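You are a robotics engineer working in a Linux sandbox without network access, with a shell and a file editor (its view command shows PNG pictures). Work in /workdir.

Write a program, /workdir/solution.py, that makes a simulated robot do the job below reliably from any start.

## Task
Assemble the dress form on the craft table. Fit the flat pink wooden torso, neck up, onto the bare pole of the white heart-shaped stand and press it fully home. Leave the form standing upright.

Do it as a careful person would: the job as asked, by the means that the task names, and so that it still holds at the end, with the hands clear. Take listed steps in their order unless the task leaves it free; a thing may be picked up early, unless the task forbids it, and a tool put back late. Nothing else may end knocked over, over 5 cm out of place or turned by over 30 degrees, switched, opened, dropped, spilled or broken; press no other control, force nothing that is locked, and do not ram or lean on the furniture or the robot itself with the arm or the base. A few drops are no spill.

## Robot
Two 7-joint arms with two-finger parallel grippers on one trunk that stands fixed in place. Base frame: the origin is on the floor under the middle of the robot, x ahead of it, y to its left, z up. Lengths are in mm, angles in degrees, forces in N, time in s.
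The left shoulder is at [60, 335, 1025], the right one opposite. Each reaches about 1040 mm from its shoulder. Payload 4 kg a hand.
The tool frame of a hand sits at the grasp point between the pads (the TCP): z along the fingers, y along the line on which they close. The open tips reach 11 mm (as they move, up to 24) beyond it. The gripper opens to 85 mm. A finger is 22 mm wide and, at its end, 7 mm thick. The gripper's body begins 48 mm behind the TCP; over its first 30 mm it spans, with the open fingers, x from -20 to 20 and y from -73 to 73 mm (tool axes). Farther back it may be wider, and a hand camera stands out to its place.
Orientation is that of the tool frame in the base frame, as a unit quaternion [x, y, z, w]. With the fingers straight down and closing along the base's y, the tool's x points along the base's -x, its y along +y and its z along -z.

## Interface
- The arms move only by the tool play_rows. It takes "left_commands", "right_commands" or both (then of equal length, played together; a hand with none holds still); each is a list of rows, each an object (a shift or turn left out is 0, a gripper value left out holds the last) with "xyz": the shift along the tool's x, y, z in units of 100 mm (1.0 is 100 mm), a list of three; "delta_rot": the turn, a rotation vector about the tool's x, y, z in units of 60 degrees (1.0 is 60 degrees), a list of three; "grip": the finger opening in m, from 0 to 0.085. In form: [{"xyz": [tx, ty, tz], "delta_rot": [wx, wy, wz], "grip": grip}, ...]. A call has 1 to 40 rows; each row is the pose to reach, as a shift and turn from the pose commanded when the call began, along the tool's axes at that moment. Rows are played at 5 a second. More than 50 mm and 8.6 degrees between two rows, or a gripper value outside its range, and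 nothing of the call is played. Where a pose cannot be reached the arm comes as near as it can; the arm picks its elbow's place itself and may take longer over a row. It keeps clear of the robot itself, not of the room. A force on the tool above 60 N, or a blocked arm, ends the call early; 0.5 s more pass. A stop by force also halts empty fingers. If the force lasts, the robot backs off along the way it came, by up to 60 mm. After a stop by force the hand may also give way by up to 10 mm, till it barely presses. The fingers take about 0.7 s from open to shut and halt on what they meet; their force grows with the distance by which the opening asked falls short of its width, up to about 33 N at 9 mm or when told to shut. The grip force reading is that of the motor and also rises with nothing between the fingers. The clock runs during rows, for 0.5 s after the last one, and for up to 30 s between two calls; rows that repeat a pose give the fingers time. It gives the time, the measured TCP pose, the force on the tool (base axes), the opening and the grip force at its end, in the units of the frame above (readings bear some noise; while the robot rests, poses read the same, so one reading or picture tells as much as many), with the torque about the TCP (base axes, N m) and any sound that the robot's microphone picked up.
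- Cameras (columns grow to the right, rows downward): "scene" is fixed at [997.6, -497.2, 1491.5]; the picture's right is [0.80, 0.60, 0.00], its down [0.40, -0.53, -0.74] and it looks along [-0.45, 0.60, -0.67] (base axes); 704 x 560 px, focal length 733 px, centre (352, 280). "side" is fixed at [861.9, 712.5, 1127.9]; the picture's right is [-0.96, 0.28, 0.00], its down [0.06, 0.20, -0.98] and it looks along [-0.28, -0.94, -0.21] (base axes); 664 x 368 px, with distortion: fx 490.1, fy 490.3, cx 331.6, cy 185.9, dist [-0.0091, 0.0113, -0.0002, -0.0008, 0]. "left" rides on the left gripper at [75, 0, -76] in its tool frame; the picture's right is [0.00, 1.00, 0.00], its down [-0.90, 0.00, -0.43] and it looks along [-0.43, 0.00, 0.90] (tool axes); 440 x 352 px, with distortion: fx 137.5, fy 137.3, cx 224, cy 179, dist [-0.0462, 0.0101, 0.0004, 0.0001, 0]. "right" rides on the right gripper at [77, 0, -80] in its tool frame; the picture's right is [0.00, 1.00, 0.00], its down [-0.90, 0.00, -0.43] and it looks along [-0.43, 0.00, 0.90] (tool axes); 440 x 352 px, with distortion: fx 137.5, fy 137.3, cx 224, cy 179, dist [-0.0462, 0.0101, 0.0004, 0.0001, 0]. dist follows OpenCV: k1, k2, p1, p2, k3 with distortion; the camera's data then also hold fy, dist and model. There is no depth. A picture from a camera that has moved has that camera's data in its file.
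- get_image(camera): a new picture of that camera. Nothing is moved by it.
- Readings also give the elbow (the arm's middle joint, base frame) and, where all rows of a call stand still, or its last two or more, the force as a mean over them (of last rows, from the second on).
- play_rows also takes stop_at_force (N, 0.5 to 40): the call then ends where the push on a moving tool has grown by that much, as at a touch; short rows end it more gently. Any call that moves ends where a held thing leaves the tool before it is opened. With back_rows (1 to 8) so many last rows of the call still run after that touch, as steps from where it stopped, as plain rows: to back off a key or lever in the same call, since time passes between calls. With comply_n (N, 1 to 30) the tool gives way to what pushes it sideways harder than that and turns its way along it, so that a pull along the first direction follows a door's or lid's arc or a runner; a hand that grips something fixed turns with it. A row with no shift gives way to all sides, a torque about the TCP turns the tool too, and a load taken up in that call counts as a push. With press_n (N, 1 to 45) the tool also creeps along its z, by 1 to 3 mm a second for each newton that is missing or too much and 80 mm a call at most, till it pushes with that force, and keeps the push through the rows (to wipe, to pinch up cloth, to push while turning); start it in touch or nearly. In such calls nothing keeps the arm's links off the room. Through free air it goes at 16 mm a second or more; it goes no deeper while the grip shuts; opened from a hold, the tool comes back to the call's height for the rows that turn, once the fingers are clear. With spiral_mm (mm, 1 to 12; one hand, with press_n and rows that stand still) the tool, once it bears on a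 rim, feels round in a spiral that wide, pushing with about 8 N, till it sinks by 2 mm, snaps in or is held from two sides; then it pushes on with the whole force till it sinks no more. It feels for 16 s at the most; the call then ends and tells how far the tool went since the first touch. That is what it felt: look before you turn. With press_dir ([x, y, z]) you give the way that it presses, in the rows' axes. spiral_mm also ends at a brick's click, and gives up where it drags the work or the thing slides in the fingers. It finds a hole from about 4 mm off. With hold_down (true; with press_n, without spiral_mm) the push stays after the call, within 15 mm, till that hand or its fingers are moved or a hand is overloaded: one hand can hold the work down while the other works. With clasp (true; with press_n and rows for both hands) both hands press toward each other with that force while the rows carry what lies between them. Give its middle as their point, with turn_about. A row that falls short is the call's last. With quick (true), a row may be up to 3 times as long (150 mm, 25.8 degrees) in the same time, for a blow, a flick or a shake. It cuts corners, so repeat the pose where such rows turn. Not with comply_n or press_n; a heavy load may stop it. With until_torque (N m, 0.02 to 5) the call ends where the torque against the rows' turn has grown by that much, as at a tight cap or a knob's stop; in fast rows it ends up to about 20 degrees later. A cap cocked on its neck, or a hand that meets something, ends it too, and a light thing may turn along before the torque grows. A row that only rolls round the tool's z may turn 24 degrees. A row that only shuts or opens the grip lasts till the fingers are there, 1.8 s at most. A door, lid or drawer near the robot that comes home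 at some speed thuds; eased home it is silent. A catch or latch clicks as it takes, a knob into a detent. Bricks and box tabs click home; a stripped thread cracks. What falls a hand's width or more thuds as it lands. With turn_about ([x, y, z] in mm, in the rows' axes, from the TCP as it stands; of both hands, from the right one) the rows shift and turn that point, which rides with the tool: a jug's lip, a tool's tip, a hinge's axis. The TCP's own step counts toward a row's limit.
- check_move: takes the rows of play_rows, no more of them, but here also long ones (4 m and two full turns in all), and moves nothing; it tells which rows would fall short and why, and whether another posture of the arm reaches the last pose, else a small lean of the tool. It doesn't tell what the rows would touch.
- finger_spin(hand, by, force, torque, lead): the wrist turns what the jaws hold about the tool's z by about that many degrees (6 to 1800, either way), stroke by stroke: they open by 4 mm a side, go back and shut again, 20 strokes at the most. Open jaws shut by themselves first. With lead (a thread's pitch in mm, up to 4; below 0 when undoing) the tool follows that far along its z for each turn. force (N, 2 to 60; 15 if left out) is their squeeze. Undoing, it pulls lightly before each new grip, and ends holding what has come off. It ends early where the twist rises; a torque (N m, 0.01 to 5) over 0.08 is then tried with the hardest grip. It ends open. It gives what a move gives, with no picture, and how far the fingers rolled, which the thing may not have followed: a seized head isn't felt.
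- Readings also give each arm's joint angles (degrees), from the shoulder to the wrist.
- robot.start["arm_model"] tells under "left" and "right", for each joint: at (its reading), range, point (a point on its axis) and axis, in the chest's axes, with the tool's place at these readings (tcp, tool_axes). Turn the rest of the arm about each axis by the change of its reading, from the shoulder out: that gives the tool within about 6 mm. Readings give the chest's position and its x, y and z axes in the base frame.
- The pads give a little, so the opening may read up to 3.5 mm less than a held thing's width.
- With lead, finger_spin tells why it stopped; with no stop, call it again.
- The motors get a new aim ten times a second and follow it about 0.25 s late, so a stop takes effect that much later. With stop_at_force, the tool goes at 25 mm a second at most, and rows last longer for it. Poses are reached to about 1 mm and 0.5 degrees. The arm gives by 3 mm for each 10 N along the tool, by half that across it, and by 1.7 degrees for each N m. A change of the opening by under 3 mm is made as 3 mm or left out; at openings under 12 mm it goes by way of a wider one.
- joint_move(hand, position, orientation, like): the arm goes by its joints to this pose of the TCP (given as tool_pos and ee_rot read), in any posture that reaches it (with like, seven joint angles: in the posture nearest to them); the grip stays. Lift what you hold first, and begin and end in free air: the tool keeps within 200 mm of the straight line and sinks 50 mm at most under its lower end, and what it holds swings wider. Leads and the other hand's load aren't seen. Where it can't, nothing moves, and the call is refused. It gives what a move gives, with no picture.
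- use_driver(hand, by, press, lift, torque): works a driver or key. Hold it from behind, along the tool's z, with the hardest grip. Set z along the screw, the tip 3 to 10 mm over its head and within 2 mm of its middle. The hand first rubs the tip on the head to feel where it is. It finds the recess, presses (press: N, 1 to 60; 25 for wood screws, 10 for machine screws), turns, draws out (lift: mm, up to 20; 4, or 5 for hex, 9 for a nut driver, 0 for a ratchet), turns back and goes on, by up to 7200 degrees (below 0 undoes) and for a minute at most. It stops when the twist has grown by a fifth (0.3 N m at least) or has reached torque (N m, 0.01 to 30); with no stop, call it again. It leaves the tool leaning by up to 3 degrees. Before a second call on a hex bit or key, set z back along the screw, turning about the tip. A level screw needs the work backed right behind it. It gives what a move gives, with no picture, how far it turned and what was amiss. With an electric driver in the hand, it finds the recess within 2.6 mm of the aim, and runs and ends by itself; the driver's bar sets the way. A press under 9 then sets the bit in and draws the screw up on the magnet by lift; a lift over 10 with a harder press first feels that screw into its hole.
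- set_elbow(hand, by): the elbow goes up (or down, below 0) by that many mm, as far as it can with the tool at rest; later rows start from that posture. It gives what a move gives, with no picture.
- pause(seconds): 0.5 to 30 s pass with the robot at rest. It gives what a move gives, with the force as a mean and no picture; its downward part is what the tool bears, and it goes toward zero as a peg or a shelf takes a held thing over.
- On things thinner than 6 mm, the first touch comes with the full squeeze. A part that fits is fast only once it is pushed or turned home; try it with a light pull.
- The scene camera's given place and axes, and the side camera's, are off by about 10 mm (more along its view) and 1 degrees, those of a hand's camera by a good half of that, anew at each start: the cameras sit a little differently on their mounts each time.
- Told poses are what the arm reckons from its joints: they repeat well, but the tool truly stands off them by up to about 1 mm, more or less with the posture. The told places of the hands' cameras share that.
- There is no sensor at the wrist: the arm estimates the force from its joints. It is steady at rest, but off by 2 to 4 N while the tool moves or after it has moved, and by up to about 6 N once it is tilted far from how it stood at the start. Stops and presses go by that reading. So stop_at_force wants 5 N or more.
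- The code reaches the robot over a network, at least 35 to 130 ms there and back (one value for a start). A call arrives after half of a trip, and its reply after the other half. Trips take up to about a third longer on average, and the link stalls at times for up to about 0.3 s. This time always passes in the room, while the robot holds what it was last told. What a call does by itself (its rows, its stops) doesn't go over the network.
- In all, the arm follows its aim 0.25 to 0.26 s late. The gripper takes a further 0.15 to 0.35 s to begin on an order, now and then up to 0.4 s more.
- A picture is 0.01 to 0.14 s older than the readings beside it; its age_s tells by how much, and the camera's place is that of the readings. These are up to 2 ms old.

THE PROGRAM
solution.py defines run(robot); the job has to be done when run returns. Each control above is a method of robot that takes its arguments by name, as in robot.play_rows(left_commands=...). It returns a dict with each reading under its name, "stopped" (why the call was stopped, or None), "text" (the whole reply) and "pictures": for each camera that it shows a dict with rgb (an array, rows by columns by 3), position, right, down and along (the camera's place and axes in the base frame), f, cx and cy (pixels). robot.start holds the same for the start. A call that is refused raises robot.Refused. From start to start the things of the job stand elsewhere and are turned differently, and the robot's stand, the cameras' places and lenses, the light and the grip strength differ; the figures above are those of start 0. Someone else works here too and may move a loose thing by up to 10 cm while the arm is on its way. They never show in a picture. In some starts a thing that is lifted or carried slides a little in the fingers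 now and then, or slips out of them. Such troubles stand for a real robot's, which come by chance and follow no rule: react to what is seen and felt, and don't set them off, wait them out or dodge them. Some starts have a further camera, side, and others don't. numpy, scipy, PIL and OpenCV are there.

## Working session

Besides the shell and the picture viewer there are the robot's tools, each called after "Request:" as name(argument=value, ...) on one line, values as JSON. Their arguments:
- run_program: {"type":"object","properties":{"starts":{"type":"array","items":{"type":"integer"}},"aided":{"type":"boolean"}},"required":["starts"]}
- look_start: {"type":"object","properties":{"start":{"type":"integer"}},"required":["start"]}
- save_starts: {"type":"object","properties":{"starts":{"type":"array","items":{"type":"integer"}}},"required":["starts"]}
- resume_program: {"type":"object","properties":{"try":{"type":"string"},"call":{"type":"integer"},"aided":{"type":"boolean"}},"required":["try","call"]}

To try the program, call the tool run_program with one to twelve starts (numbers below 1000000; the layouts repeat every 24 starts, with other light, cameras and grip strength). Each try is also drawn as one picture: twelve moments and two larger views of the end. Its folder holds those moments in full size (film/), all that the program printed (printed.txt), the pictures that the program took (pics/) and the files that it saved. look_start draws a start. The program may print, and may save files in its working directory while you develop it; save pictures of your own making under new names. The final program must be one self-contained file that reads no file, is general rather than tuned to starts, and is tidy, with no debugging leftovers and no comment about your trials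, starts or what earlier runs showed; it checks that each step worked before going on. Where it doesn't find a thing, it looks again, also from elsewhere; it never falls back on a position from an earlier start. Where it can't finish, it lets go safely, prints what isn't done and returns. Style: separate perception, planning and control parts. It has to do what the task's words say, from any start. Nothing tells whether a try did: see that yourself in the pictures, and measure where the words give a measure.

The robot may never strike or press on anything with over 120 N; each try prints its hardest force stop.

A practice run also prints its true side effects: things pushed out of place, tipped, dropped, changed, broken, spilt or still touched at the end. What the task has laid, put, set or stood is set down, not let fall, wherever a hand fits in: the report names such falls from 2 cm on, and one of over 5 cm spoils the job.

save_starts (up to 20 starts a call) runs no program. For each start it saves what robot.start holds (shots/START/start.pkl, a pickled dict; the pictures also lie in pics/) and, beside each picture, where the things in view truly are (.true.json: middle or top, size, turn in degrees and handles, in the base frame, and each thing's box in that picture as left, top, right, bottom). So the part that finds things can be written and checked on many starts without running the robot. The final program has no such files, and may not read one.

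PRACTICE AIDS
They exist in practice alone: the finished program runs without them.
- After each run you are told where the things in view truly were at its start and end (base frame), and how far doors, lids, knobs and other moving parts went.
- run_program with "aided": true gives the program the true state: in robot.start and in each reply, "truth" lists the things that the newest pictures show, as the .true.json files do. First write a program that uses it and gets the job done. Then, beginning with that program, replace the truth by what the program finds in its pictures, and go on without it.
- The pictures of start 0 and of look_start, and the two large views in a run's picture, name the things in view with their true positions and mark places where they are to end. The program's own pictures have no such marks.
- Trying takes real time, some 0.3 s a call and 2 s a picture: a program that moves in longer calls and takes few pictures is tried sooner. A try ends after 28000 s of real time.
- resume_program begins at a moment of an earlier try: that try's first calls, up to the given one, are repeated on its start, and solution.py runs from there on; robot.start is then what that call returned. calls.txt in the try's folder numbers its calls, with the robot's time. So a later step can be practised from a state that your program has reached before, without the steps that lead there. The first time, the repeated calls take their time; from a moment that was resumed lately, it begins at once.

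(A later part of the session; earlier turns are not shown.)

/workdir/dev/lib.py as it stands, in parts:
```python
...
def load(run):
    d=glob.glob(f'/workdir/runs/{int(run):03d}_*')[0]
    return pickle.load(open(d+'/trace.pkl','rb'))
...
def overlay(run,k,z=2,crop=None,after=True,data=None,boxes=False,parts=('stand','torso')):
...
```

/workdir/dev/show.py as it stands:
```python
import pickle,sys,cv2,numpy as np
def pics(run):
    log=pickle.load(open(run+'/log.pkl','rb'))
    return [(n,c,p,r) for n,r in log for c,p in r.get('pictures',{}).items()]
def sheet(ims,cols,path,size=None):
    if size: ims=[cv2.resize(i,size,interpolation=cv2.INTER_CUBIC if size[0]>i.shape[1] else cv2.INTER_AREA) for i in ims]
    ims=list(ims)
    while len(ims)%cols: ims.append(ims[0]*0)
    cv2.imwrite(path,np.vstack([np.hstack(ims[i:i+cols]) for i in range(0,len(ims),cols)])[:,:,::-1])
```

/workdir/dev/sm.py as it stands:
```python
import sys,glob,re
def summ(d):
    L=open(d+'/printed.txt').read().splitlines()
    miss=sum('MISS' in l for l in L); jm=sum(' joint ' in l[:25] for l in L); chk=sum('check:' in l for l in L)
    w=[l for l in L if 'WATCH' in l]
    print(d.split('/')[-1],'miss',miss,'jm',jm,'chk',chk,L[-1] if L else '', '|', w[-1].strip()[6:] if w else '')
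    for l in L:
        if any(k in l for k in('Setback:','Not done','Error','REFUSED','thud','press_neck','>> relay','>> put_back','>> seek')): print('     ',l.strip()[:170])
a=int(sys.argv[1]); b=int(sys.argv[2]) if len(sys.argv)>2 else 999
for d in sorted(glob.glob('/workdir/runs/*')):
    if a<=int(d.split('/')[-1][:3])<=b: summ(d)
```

Request:
run_program(starts=[1,2,3,4], aided=true)

```text
start 1: the program ran to its end; ended at 1180 s after 1125 calls; force stops 0; side effects: none; picture: runs/019_start1/film.png
truly, at the start (base frame, mm): heart-shaped stand middle [845.0, -83.0, 812.0], turned 59.0 degrees
truly, at the end (base frame, mm): heart-shaped stand middle [844.0, -84.0, 812.0], turned 58.0 degrees; pink torso middle [751.0, 126.0, 766.0], turned -99.0 degrees; white paper rose middle [1056.0, -31.0, 772.0], turned 135.0 degrees; white paper rose middle [1055.0, -79.0, 772.0], turned -127.0 degrees; green rose tray middle [1080.0, -55.0, 767.0], turned -90.0 degrees; white paper rose middle [1105.0, -31.0, 772.0], turned -171.0 degrees; white paper rose middle [1104.0, -79.0, 772.0], turned -9.0 degrees; small craft tongs middle [1132.0, -130.0, 766.0], turned 0.0 degrees; pink paper rose middle [1180.0, -30.0, 772.0], turned 18.0 degrees
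truly, parts that move: glue gun switch slides from 0 (shut) to 7 (open) mm: -0 at the start, -0 to -0 on the way, -0 at the end; glue gun trigger turns from 0 (shut) to 20 (open) degrees: -0 at the start, -0 to -0 on the way, -0 at the end; glue stick in the gun slides from 0 (shut) to 52 (open) mm: 0 at the start, 0 to 0 on the way, 0 at the end
 [ 0.06  0.12 -0.1   0.02  0.    0.01] table table 759.6
   #1111 t1161.0 play_ right x19 [722.7, -159.5, 1015.7] F [0.4, -0.7, 1.5] gap 85.2 0.0 q [41, 36, 46, 80, -42, 43, -149]  
   #1112 t1162.2 play_ right x3 [727.2, -176.9, 1029.1] F [0.4, 0.3, 2.0] gap 85.2 0.0 q [42, 39, 52, 74, -39, 52, -162]  
        truth heart [844.0, -84.0, 812.0] 58.0 0
        truth pink  [751.0, 126.0, 766.0] -99.0 90
      fit 722 #1113 right stand 0.94 [842.83 -84.37 759.64] yaw 58.0 moved [-0.05 -0.17  0.   -0.    0.01 -0.01] table table 759.5
      fit 723 #1113 right torso 0.96 [752.74 125.35 765.5 ] yaw 81.3 moved [-0.   -0.    0.04 -0.03 -0.01  0.03] table table 759.6
   #1115 t1167.4 play_ right x19 [678.0, 52.4, 866.5] F [2.5, -1.9, 2.7] gap 48.0 0.1 q [-14, 84, -54, 103, 33, -48, -54]  
   #1116 t1168.6 play_ right x3 [672.3, 70.6, 851.6] F [3.0, -2.1, 2.7] gap 48.0 0.2 q [-11, 89, -52, 99, 43, -52, -51]  
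>> pick ['left'] t1168.6
   #1118 t1172.2 play_ left x13 [758.3, 124.7, 889.4] F [-0.1, 1.0, -1.3] gap 64.3 0.0 q [16, 55, -3, 49, 5, 61, -10]  
        truth heart [844.0, -84.0, 812.0] 58.0 0
        truth pink  [751.0, 126.0, 766.0] -99.0 90
      fit 724 #1119 left stand 0.96 [842.76 -84.44 759.65] yaw 58.0 moved [-0.13  0.06  0.01 -0.   -0.   -0.04] table table 759.6
      fit 725 #1119 left torso 1.00 [752.78 125.32 765.49] yaw 81.3 moved [ 0.   -0.09 -0.01 -0.01 -0.   -0.02] table table 759.5
   #1121 t1173.7 play_ left x3 [775.7, 122.2, 822.1] F [-0.5, 2.9, -0.6] gap 64.3 0.1 q [16, 62, -2, 48, 6, 56, -11]  
        truth heart [844.0, -84.0, 812.0] 58.0 0
        truth pink  [751.0, 126.0, 766.0] -99.0 90
      fit 726 #1122 left stand 0.93 [842.83 -84.5  759.65] yaw 57.9 moved [-0.02 -0.08  0.01 -0.   -0.01 -0.02] table table 759.5
      fit 727 #1122 left torso 1.00 [752.84 125.27 765.5 ] yaw 81.2 moved [-0.07 -0.06  0.01  0.01  0.01 -0.02] table table 759.6
   #1123 t1175.0 play_ left x3 [784.1, 120.1, 797.9] F [0.6, 0.9, 2.0] gap 64.3 0.1 q [16, 64, -3, 46, 5, 54, -10]  
   #1124 t1177.8 play_ left x11 [786.0, 119.7, 779.8] F [-2.6, 0.9, 4.9] gap 64.8 1.5 q [16, 66, -2, 46, 5, 53, -11]  
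   #1125 t1179.6 play_ left x6 [769.1, 123.0, 850.2] F [-0.3, 1.2, -0.2] gap 64.3 0.0 q [16, 59, -3, 49, 5, 57, -10]  
<< SETBACK pick the fingers did not come down on the table
<< SETBACK fetch the fingers did not come down on the table
Setback: the fingers did not come down on the table
Not done: the torso is not pressed home on the pole.
END t 1179.6 calls 1125

start 2: the program ran to its end; ended at 546 s after 456 calls; force stops 0; side effects: none; picture: runs/019_start2/film.png
truly, at the start (base frame, mm): heart-shaped stand middle [822.0, -244.0, 812.0], turned -95.0 degrees
truly, at the end (base frame, mm): heart-shaped stand middle [821.0, -244.0, 812.0], turned -95.0 degrees; pink torso middle [824.0, -244.0, 909.0], turned -143.0 degrees; white paper rose middle [1005.0, -128.0, 772.0], turned -127.0 degrees; white paper rose middle [1006.0, -81.0, 772.0], turned 135.0 degrees; green rose tray middle [1030.0, -105.0, 767.0], turned -90.0 degrees; white paper rose middle [1054.0, -129.0, 772.0], turned -9.0 degrees; white paper rose middle [1055.0, -80.0, 772.0], turned -171.0 degrees; small craft tongs middle [1082.0, -180.0, 766.0], turned 0.0 degrees; pink paper rose middle [1130.0, -130.0, 772.0], turned -136.0 degrees; pink paper rose middle [1130.0, -80.0, 772.0], turned 18.0 degrees; silicone mat middle [1095.0, -280.0, 761.0], turned -90.0 degrees; glue gun middle [1102.0, -280.0, 809.0], turned -180.0 degrees; glue gun trigger middle [1123.0, -280.0, 795.0], turned to -0.0 degrees (shut 0.0, open 20.0); glue gun switch middle [1144.0, -280.0, 859.0], slid to -0.0 (shut 0.0, open 7.0); pink rose tray middle [1155.0, -105.0, 767.0], turned -90.0 degrees
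truly, parts that move: glue gun switch slides from 0 (shut) to 7 (open) mm: -0 at the start, -0 to -0 on the way, -0 at the end; glue gun trigger turns from 0 (shut) to 20 (open) degrees: -0 at the start, -0 to -0 on the way, -0 at the end; glue stick in the gun slides from 0 (shut) to 52 (open) mm: 0 at the start, 0 to 0 on the way, 0 at the end

      fit 232 #446 left stand 0.73 [ 825.61 -243.74  760.63] yaw -95.0 moved [ 0.04  0.06  0.   -0.    0.    0.19] table table 760.3
      fit 233 #446 left torso 0.96 [ 824.84 -243.87  913.37] yaw 36.1 moved [-0.07  0.19  0.02  0.   -0.03 -0.07] right table 760.3
      fit 234 #447 right stand 0.91 [ 825.01 -243.64  760.63] yaw -94.9 moved [ 0.01 -0.56  0.    0.01 -0.    0.01] table table 760.3
      fit 235 #447 right torso 0.86 [ 824.56 -244.07  913.22] yaw 36.1 moved [ 0.05 -0.04  0.    0.02  0.01  0.02] right table 760.3
      WATCH off [-0.71 -0.95 -7.75] in torso xz [-1.1   0.37] grasp [-7.55 69.43] dip 31.1
>> press ['right', 20.0] t532.5
   #447 t535.1 play_ right x9 [818.5, -247.8, 919.6] F [-1.9, -0.8, 8.2] gap 12.0 30.7 q [-29, 58, -41, 82, -60, 12, -70]  
        hole-pole [  0.5   -1.36 -14.47] tilt 0.1
   #448 t536.5 play_ right x4 [818.5, -247.7, 918.5] F [-1.9, 0.1, 11.1] gap 12.0 31.0 q [-30, 58, -42, 83, -60, 12, -70] snap 
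        hole-pole [  0.99  -1.15 -15.51] tilt 0.4
   #449 t537.8 play_ right x4 [818.1, -247.4, 918.7] F [0.2, -0.9, 3.0] gap 12.0 30.9 q [-29, 58, -40, 82, -60, 12, -70]  
        hole-pole [ -0.01  -0.99 -15.38] tilt 0.1
   #450 t539.4 play_ right x2 [817.6, -247.3, 918.1] F [-1.9, -0.8, 0.4] gap 48.3 0.0 q [-29, 58, -41, 83, -60, 12, -70]  
   #451 t541.5 play_ right x8 [769.5, -282.8, 954.4] F [-1.5, -0.3, 0.5] gap 48.3 0.1 q [-37, 51, -43, 91, -61, 14, -69]  
>> inspect [] t541.5
        truth heart [821.0, -244.0, 812.0] -95.0 0
        truth pink  [824.0, -244.0, 909.0] -143.0 0
      fit 236 #453 left stand 0.68 [ 824.95 -243.66  760.63] yaw -94.9 moved [ 0.04 -0.08  0.   -0.    0.    0.01] table table 760.3
      fit 237 #453 left torso 0.92 [ 824.83 -244.49  907.15] yaw 35.3 moved [-1.29 -1.82  0.21  0.81 -0.62 -0.48] stand table 760.3
        truth heart [821.0, -244.0, 812.0] -95.0 0
        truth pink  [824.0, -244.0, 909.0] -143.0 0
      fit 238 #454 right stand 0.93 [ 824.59 -243.66  760.61] yaw -95.0 moved [-0.01 -0.35 -0.02  0.01 -0.   -0.1 ] table table 760.3
      fit 239 #454 right torso 0.79 [ 824.16 -244.04  907.19] yaw 35.9 moved [ 0.05  0.04  0.06 -0.61  0.59  0.06] stand table 760.3
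>> withdraw [] t541.5
   #454 t543.9 play_ left x8 [730.3, -118.9, 905.6] F [0.1, 1.4, -3.4] gap 85.1 0.0 q [0, 65, -43, 85, 30, -20, 18]  
   #455 t546.0 play_ right x8 [707.6, -327.9, 1040.5] F [-0.6, 0.4, 0.6] gap 48.3 0.0 q [-45, 36, -40, 96, -57, 28, -79]  
The dress form is assembled.
END t 546.0 calls 455

start 3: the program ran to its end; ended at 496 s after 447 calls; force stops 0; side effects: torso pink on the floor; picture: runs/019_start3/film.png
truly, at the start (base frame, mm): heart-shaped stand middle [833.0, -148.0, 812.0], turned -3.0 degrees
truly, at the end (base frame, mm): heart-shaped stand middle [835.0, -149.0, 812.0], turned -3.0 degrees
truly, parts that move: glue gun switch slides from 0 (shut) to 7 (open) mm: -0 at the start, -0 to -0 on the way, -0 at the end; glue gun trigger turns from 0 (shut) to 20 (open) degrees: -0 at the start, -0 to -0 on the way, -0 at the end; glue stick in the gun slides from 0 (shut) to 52 (open) mm: 0 at the start, 0 to 0 on the way, 0 at the end
-0.02 -0.01  0.01  0.   -0.01] table table 759.1
      spot right torso [(1044.0, -158.0, -0.24), (1052.0, -326.0, 0.16), (858.0, -126.0, -0.13), (1080.0, -190.0, -0.22)]
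      fit 249 #435 right torso 0.61 [1055.27 -326.35  765.07] yaw 0.1 moved [ 3.36 -0.69  0.02 -0.    0.    0.1 ] table table 759.1
   #437 t486.0 play_ left x9 [515.7, 165.8, 948.9] F [0.3, 2.0, -1.0] gap 85.2 0.1 q [76, 21, 60, 134, 34, -12, -52]  
        truth heart [835.0, -149.0, 812.0] -3.0 0
      fit 250 #438 left stand 0.95 [ 834.38 -147.91  759.16] yaw -3.2 moved [-0.01  0.    0.   -0.   -0.   -0.  ] table table 759.1
      spot left torso [(1038.0, -314.0, 0.16), (1034.0, -152.0, -0.2), (1066.0, -116.0, -0.12)]
      fit 251 #438 left torso 0.56 [1038.   -313.66  765.06] yaw 0.0 moved [0. 0. 0. 0. 0. 0.] table table 759.1
   #440 t489.5 play_ right x9 [513.4, -167.8, 948.6] F [0.3, -1.5, -2.5] gap 85.2 0.1 q [82, 25, 70, 135, 52, -16, -72]  
        truth heart [835.0, -149.0, 812.0] -3.0 0
      fit 252 #441 right stand 0.93 [ 834.38 -147.91  759.16] yaw -3.2 moved [ 0.   -0.   -0.    0.   -0.    0.01] table table 759.1
      spot right torso [(1042.0, -326.0, 0.14), (848.0, -141.0, -0.11), (1040.0, -158.0, -0.25), (812.0, -139.0, -0.11)]
      fit 253 #441 right torso 0.43 [1042.   -325.66  765.06] yaw 0.0 moved [0. 0. 0. 0. 0. 0.] table table 759.1
   #443 t492.6 play_ left x9 [674.6, 392.8, 947.8] F [0.1, 1.0, -2.6] gap 85.2 0.1 q [17, 29, 34, 112, 79, -20, -82]  
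        truth heart [835.0, -149.0, 812.0] -3.0 0
      fit 254 #444 left stand 1.00 [ 834.41 -147.92  759.14] yaw -3.2 moved [ 0.03 -0.   -0.01 -0.01  0.    0.  ] table table 759.0
      spot left torso [(1052.0, -140.0, -0.1), (1040.0, -168.0, -0.16), (1070.0, -106.0, -0.14)]
   #446 t495.8 play_ right x9 [671.8, -394.0, 947.6] F [0.3, -2.0, -2.0] gap 85.2 0.0 q [31, 36, 58, 113, 78, -34, -86]  
        truth heart [835.0, -149.0, 812.0] -3.0 0
      fit 255 #447 right stand 0.94 [ 834.42 -147.92  759.13] yaw -3.2 moved [ 0.01 -0.   -0.01  0.   -0.    0.01] table table 759.0
      spot right torso [(1044.0, -158.0, -0.26), (1046.0, -336.0, 0.15), (848.0, -142.0, -0.15), (652.0, -42.0, -0.15), (1080.0, -192.0, -0.25)]
      fit 256 #447 right torso 0.45 [1046.   -335.66  765.03] yaw 0.0 moved [0. 0. 0. 0. 0. 0.] table table 759.0
<< SETBACK survey cannot find the torso
<< SETBACK fetch cannot find the torso
Setback: cannot find the torso
Not done: the torso is not pressed home on the pole.
END t 495.8 calls 447

start 4: the program ran to its end; ended at 222 s after 235 calls; force stops 0; side effects: torso pink is still touched; picture: runs/019_start4/film.png
truly, at the start (base frame, mm): heart-shaped stand middle [934.0, -27.0, 812.0], turned -124.0 degrees
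truly, at the end (base frame, mm): heart-shaped stand middle [935.0, -28.0, 812.0], turned -124.0 degrees; pink torso middle [939.0, -27.0, 975.0], turned -151.0 degrees; white paper rose middle [1056.0, -81.0, 772.0], turned 135.0 degrees; white paper rose middle [1055.0, -129.0, 772.0], turned -127.0 degrees; green rose tray middle [1080.0, -105.0, 767.0], turned -90.0 degrees; white paper rose middle [1105.0, -81.0, 772.0], turned -171.0 degrees; white paper rose middle [1104.0, -129.0, 772.0], turned -9.0 degrees; pink paper rose middle [1180.0, -80.0, 772.0], turned 18.0 degrees; small craft tongs middle [1132.0, -180.0, 766.0], turned 0.0 degrees; pink paper rose middle [1180.0, -130.0, 772.0], turned -136.0 degrees; pink rose tray middle [1205.0, -105.0, 767.0], turned -90.0 degrees; pink paper rose middle [1229.0, -81.0, 772.0], turned -88.0 degrees; pearl-trimmed dress form middle [1233.0, 161.0, 872.0], turned -102.0 degrees; glue gun switch middle [1194.0, -280.0, 859.0], slid to -0.0 (shut 0.0, open 7.0); glue gun middle [1152.0, -280.0, 809.0], turned 180.0 degrees; glue gun trigger middle [1172.0, -280.0, 795.0], turned to -0.0 degrees (shut 0.0, open 20.0)
truly, parts that move: glue gun switch slides from 0 (shut) to 7 (open) mm: -0 at the start, -0 to -0 on the way, -0 at the end; glue stick in the gun slides from 0 (shut) to 52 (open) mm: 0 at the start, 0 to 0 on the way, 0 at the end; glue gun trigger turns from 0 (shut) to 20 (open) degrees: -0 at the start, -0 to -0 on the way, -0 at the end
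 [-0.1, -0.2, -0.5] gap 12.0 25.8 q [14, 63, 0, 52, -76, 14, -97]  
   #227 t212.7 play_ right x5 [937.0, -28.8, 932.8] F [-1.0, 0.7, 2.9] gap 12.0 25.8 q [14, 64, -2, 52, -77, 13, -96]  
        hole-pole [-0.34 -0.79  0.15] tilt 0.2
      MISS [-0.34 -0.79] aimed [-0.3 -1.2]
   #228 t214.1 play_ right x4 [936.5, -27.7, 937.3] F [-0.3, -0.5, -0.9] gap 12.0 25.6 q [15, 63, 0, 52, -76, 14, -98]  
        hole-pole [-0.98  0.08  4.65] tilt 0.2
        truth heart [935.0, -28.0, 812.0] -124.0 0
        truth pink  [940.0, -28.0, 925.0] -151.0 2
        truth heart [935.0, -28.0, 812.0] -124.0 0
        truth pink  [940.0, -28.0, 925.0] -151.0 2
      fit 162 #229 left stand 0.81 [935.84 -27.17 759.94] yaw -125.0 moved [ 0.1   0.1  -0.   -0.    0.   -0.22] table table 759.9
      fit 163 #229 left torso 0.89 [936.02 -27.59 923.58] yaw 30.4 moved [-0.21  0.22 -0.03  0.01  0.06  0.05] right table 759.9
      fit 164 #230 right stand 0.93 [935.95 -26.76 759.94] yaw -124.9 moved [-0.35 -0.19  0.   -0.    0.    0.17] table table 759.9
      fit 165 #230 right torso 0.88 [936.31 -27.44 923.12] yaw 30.4 moved [ 0.11 -0.35  0.04 -0.   -0.02  0.06] right table 759.9
      WATCH off [-0.26 -0.64  2.84] in torso xz [-0.55  0.41] grasp [ 0.42 68.96] dip 27.7
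   #231 t215.4 play_ right x3 [937.2, -26.5, 935.2] F [-0.4, -1.1, -0.6] gap 12.0 25.2 q [15, 63, 0, 52, -76, 14, -98]  
   #232 t216.9 play_ right x5 [937.1, -26.3, 932.7] F [-1.2, 0.4, 2.4] gap 12.0 25.8 q [14, 64, -1, 52, -77, 13, -96]  
        hole-pole [-0.24  1.43 -0.09] tilt 0.1
      MISS [-0.24  1.43] aimed [-0.6  1.2]
   #233 t218.3 play_ right x4 [936.5, -26.4, 937.1] F [-0.4, 0.6, -0.3] gap 12.0 25.7 q [15, 63, 0, 52, -76, 14, -98]  
        hole-pole [-0.94  1.23  4.31] tilt 0.1
<< SETBACK thread the pole does not find the hole
<< SETBACK fit_torso the pole does not find the hole
Setback: the pole does not find the hole
>> put_back [] t218.3
   #234 t220.0 play_ right x6 [936.3, -26.3, 962.5] F [0.3, 0.7, -0.7] gap 12.0 25.7 q [17, 61, 5, 51, -72, 17, -106]  
<< SETBACK put_back no room to pass the torso from hand to hand
Setback: no room to pass the torso from hand to hand
>> put_back [] t220.0
   #235 t221.9 play_ right x6 [936.1, -26.5, 987.1] F [0.9, -0.1, -1.4] gap 12.0 25.9 q [18, 60, 10, 50, -70, 20, -112]  
<< SETBACK put_back no room to pass the torso from hand to hand
Setback: no room to pass the torso from hand to hand
Not done: the torso is not pressed home on the pole.
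END t 221.9 calls 235
```

```bash
cd /workdir/dev; python sm.py 19; sed -i 's|d=glob.glob(f./workdir/runs/{int(run):03d}_\*.)\[0\]|r,_,s=str(run).partition("s"); d=glob.glob(f"/workdir/runs/{int(r):03d}_start{s or chr(42)}")[0]|' lib.py; grep -n "def load" -A3 lib.py; grep -E "WATCH|MISS" ../runs/019_start4/printed.txt | head -20;  grep -E "WATCH|MISS|truth" ../runs/019_start1/printed.txt | awk '/WATCH/{print p; print} /truth/{p=$0} /MISS/{print}' | head -24
```

```text
019_start1 miss 144 jm 3 chk 0 END t 1179.6 calls 1125 | off [ 0.08 -1.9   5.05] in torso xz [-1.12  1.55] grasp [-3.58 68.56] dip 23.6
      Setback: the fingers did not come down on the table
      Setback: the pole does not find the hole
      Setback: the pole does not find the hole
      >> put_back [] t266.3
      Setback: the fingers did not come down on the table
      Setback: the pole does not find the hole
      Setback: the pole does not find the hole
      >> put_back [] t559.0
      Setback: the pole does not find the hole
      Setback: the pole does not find the hole
      >> put_back [] t826.2
      Setback: the pole does not find the hole
      Setback: the pole does not find the hole
      >> put_back [] t1093.3
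      Setback: the fingers did not come down on the table
      Setback: the fingers did not come down on the table
      Not done: the torso is not pressed home on the pole.
019_start2 miss 32 jm 1 chk 0 END t 546.0 calls 455 | off [-0.71 -0.95 -7.75] in torso xz [-1.1   0.37] grasp [-7.55 69.43] dip 31.1
      Setback: the fingers did not come down on the table
      Setback: the torso slipped out of the fingers
      Setback: the fingers did not come down on the table
      Setback: the stand is not where it was
      Setback: the pole does not find the hole
      >> put_back [] t252.6
      Setback: the fingers did not come down on the table
      Setback: the fingers did not come down on the table
      Setback: the fingers did not come down on the table
      >> seek_stand ['left'] t423.2
      REFUSED joint_move it found no way there; nothing moved
      Setback: the right arm finds no way
      >> seek_stand ['left'] t433.5
019_start3 miss 36 jm 2 chk 5 END t 495.8 calls 447 | off [-0.76  0.98  5.16] in torso xz [-0.1  -1.23] grasp [ 0.6  66.93] dip 27.9
      Setback: the pole does not find the hole
      Setback: the pole does not find the hole
      >> put_back [] t287.9
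      Setback: the fingers did not close on the torso
      Setback: the fingers did not close on the torso
      >> put_back [] t378.0
      #343 t384.1 play_ left x2 [767.2, 180.2, 783.3] F [1.1, 2.1, 0.6] gap 64.4 0.0 q [14, 64, 4, 48, -3, 58, 7] thud, thud
      Setback: cannot find the torso
      Setback: cannot find the torso
      Setback: cannot find the torso
      Setback: cannot find the torso
      Not done: the torso is not pressed home on the pole.
019_start4 miss 36 jm 0 chk 0 END t 221.9 calls 235 | off [-0.26 -0.64  2.84] in torso xz [-0.55  0.41] grasp [ 0.42 68.96] dip 27.7
      Setback: the pole does not find the hole
      Setback: the pole does not find the hole
      >> put_back [] t218.3
      Setback: no room to pass the torso from hand to hand
      >> put_back [] t220.0
      Setback: no room to pass the torso from hand to hand
      Not done: the torso is not pressed home on the pole.
26:def load(run):
27-    r,_,s=str(run).partition("s"); d=glob.glob(f"/workdir/runs/{int(r):03d}_start{s or chr(42)}")[0]
28-    return pickle.load(open(d+'/trace.pkl','rb'))
29-def scene_of(state):
      WATCH off [-0.42 -1.22 23.25] in torso xz [-0.95  0.51] grasp [-3.17 67.52] dip 26.4
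      WATCH off [-0.07 -0.49  4.45] in torso xz [-0.32  0.3 ] grasp [-1.3  67.79] dip 27.1
      MISS [-0.37  0.37] aimed [0. 0.]
      WATCH off [-0.04 -0.33  2.95] in torso xz [-0.21  0.21] grasp [-0.8  68.37] dip 27.4
      MISS [ 0.85 -0.21] aimed [ 0.1 -0.1]
      WATCH off [ 0.59 -1.26  3.46] in torso xz [-0.35  1.35] grasp [-0.35 68.78] dip 27.3
      MISS [0.02 0.06] aimed [ 0.  -0.1]
      WATCH off [ 0.01 -0.71  4.11] in torso xz [-0.45  0.52] grasp [ 0.03 68.59] dip 27.3
      MISS [ 0.12 -0.09] aimed [ 0.  -0.3]
      WATCH off [ 0.8  -0.68  3.46] in torso xz [0.19 1.01] grasp [ 0.17 68.96] dip 27.6
      MISS [0.36 0.08] aimed [-0.3 -0.4]
      WATCH off [ 0.56 -0.07  3.52] in torso xz [0.39 0.39] grasp [ 0.51 68.55] dip 27.6
      MISS [-0.18  0.53] aimed [-0.3 -0.4]
      WATCH off [-0.18 -0.52  2.78] in torso xz [-0.44  0.28] grasp [ 0.99 68.91] dip 28.0
      MISS [ 0.34 -0.28] aimed [-0.3 -0.4]
      WATCH off [ 0.93 -1.11  3.77] in torso xz [-0.01  1.45] grasp [ 1.02 68.75] dip 27.7
      MISS [-0.28  0.06] aimed [-0.4 -0.4]
      WATCH off [-0.6  -1.07  3.77] in torso xz [-1.13  0.42] grasp [ 1.39 68.84] dip 27.9
      MISS [-0.36  0.07] aimed [-0.4 -0.5]
      WATCH off [-0.07 -1.01  2.8 ] in torso xz [-0.68  0.72] grasp [ 1.46 69.18] dip 28.0
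        truth pink  [843.0, -83.0, 947.0] -142.0 0
      WATCH off [-1.45 -1.42 26.44] in torso xz [-1.31  0.23] grasp [-3.37 68.44] dip 25.0
        truth pink  [844.0, -81.0, 927.0] -142.0 1
      WATCH off [-1.3   0.14  6.03] in torso xz [-0.9  -0.91] grasp [-2.76 68.59] dip 25.1
      MISS [ 0.95 -0.62] aimed [0. 0.]
        truth pink  [845.0, -82.0, 926.0] -142.0 1
      WATCH off [-0.37 -2.32  4.39] in torso xz [-1.7   1.64] grasp [-2.  68.7] dip 25.2
      MISS [ 0.47 -0.31] aimed [0. 0.]
        truth pink  [846.0, -81.0, 926.0] -142.0 1
      WATCH off [-0.45 -1.14  4.07] in torso xz [-1.05  0.62] grasp [-1.78 69.72] dip 25.4
      MISS [0.25 0.02] aimed [-0.1  0.1]
        truth pink  [846.0, -81.0, 927.0] -142.0 2
      WATCH off [-0.68 -0.71  5.61] in torso xz [-0.97  0.14] grasp [-1.5  69.29] dip 25.5
      MISS [ 0.13 -0.19] aimed [-0.3  0. ]
        truth pink  [846.0, -81.0, 926.0] -142.0 2
      WATCH off [-0.83 -0.64  4.6 ] in torso xz [-1.05 -0.01] grasp [-1.4  69.48] dip 25.6
      MISS [-0.6   0.26] aimed [-0.3  0.2]
        truth pink  [846.0, -80.0, 927.0] -142.0 2
      WATCH off [-1.03 -0.47  5.28] in torso xz [-1.09 -0.27] grasp [-1.21 69.46] dip 25.7
      MISS [0.08 0.67] aimed [0.  0.4]
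        truth pink  [846.0, -79.0, 927.0] -142.0 2
      WATCH off [-0.93  0.34  4.63] in torso xz [-0.52 -0.85] grasp [-1.16 69.61] dip 25.6
      MISS [-0.7  -0.08] aimed [-0.3 -0.3]
        truth pink  [845.0, -80.0, 927.0] -142.0 2
```

```bash
cd /workdir/dev; python - <<'E'
from lib import *
D=load('19s4')
sheet([overlay('19s4',163,3,data=D)[:,200:1120],overlay('19s4',165,3,data=D)[:,200:1120]],2,'/tmp/a.png')
E
```

```text
(no output)
```

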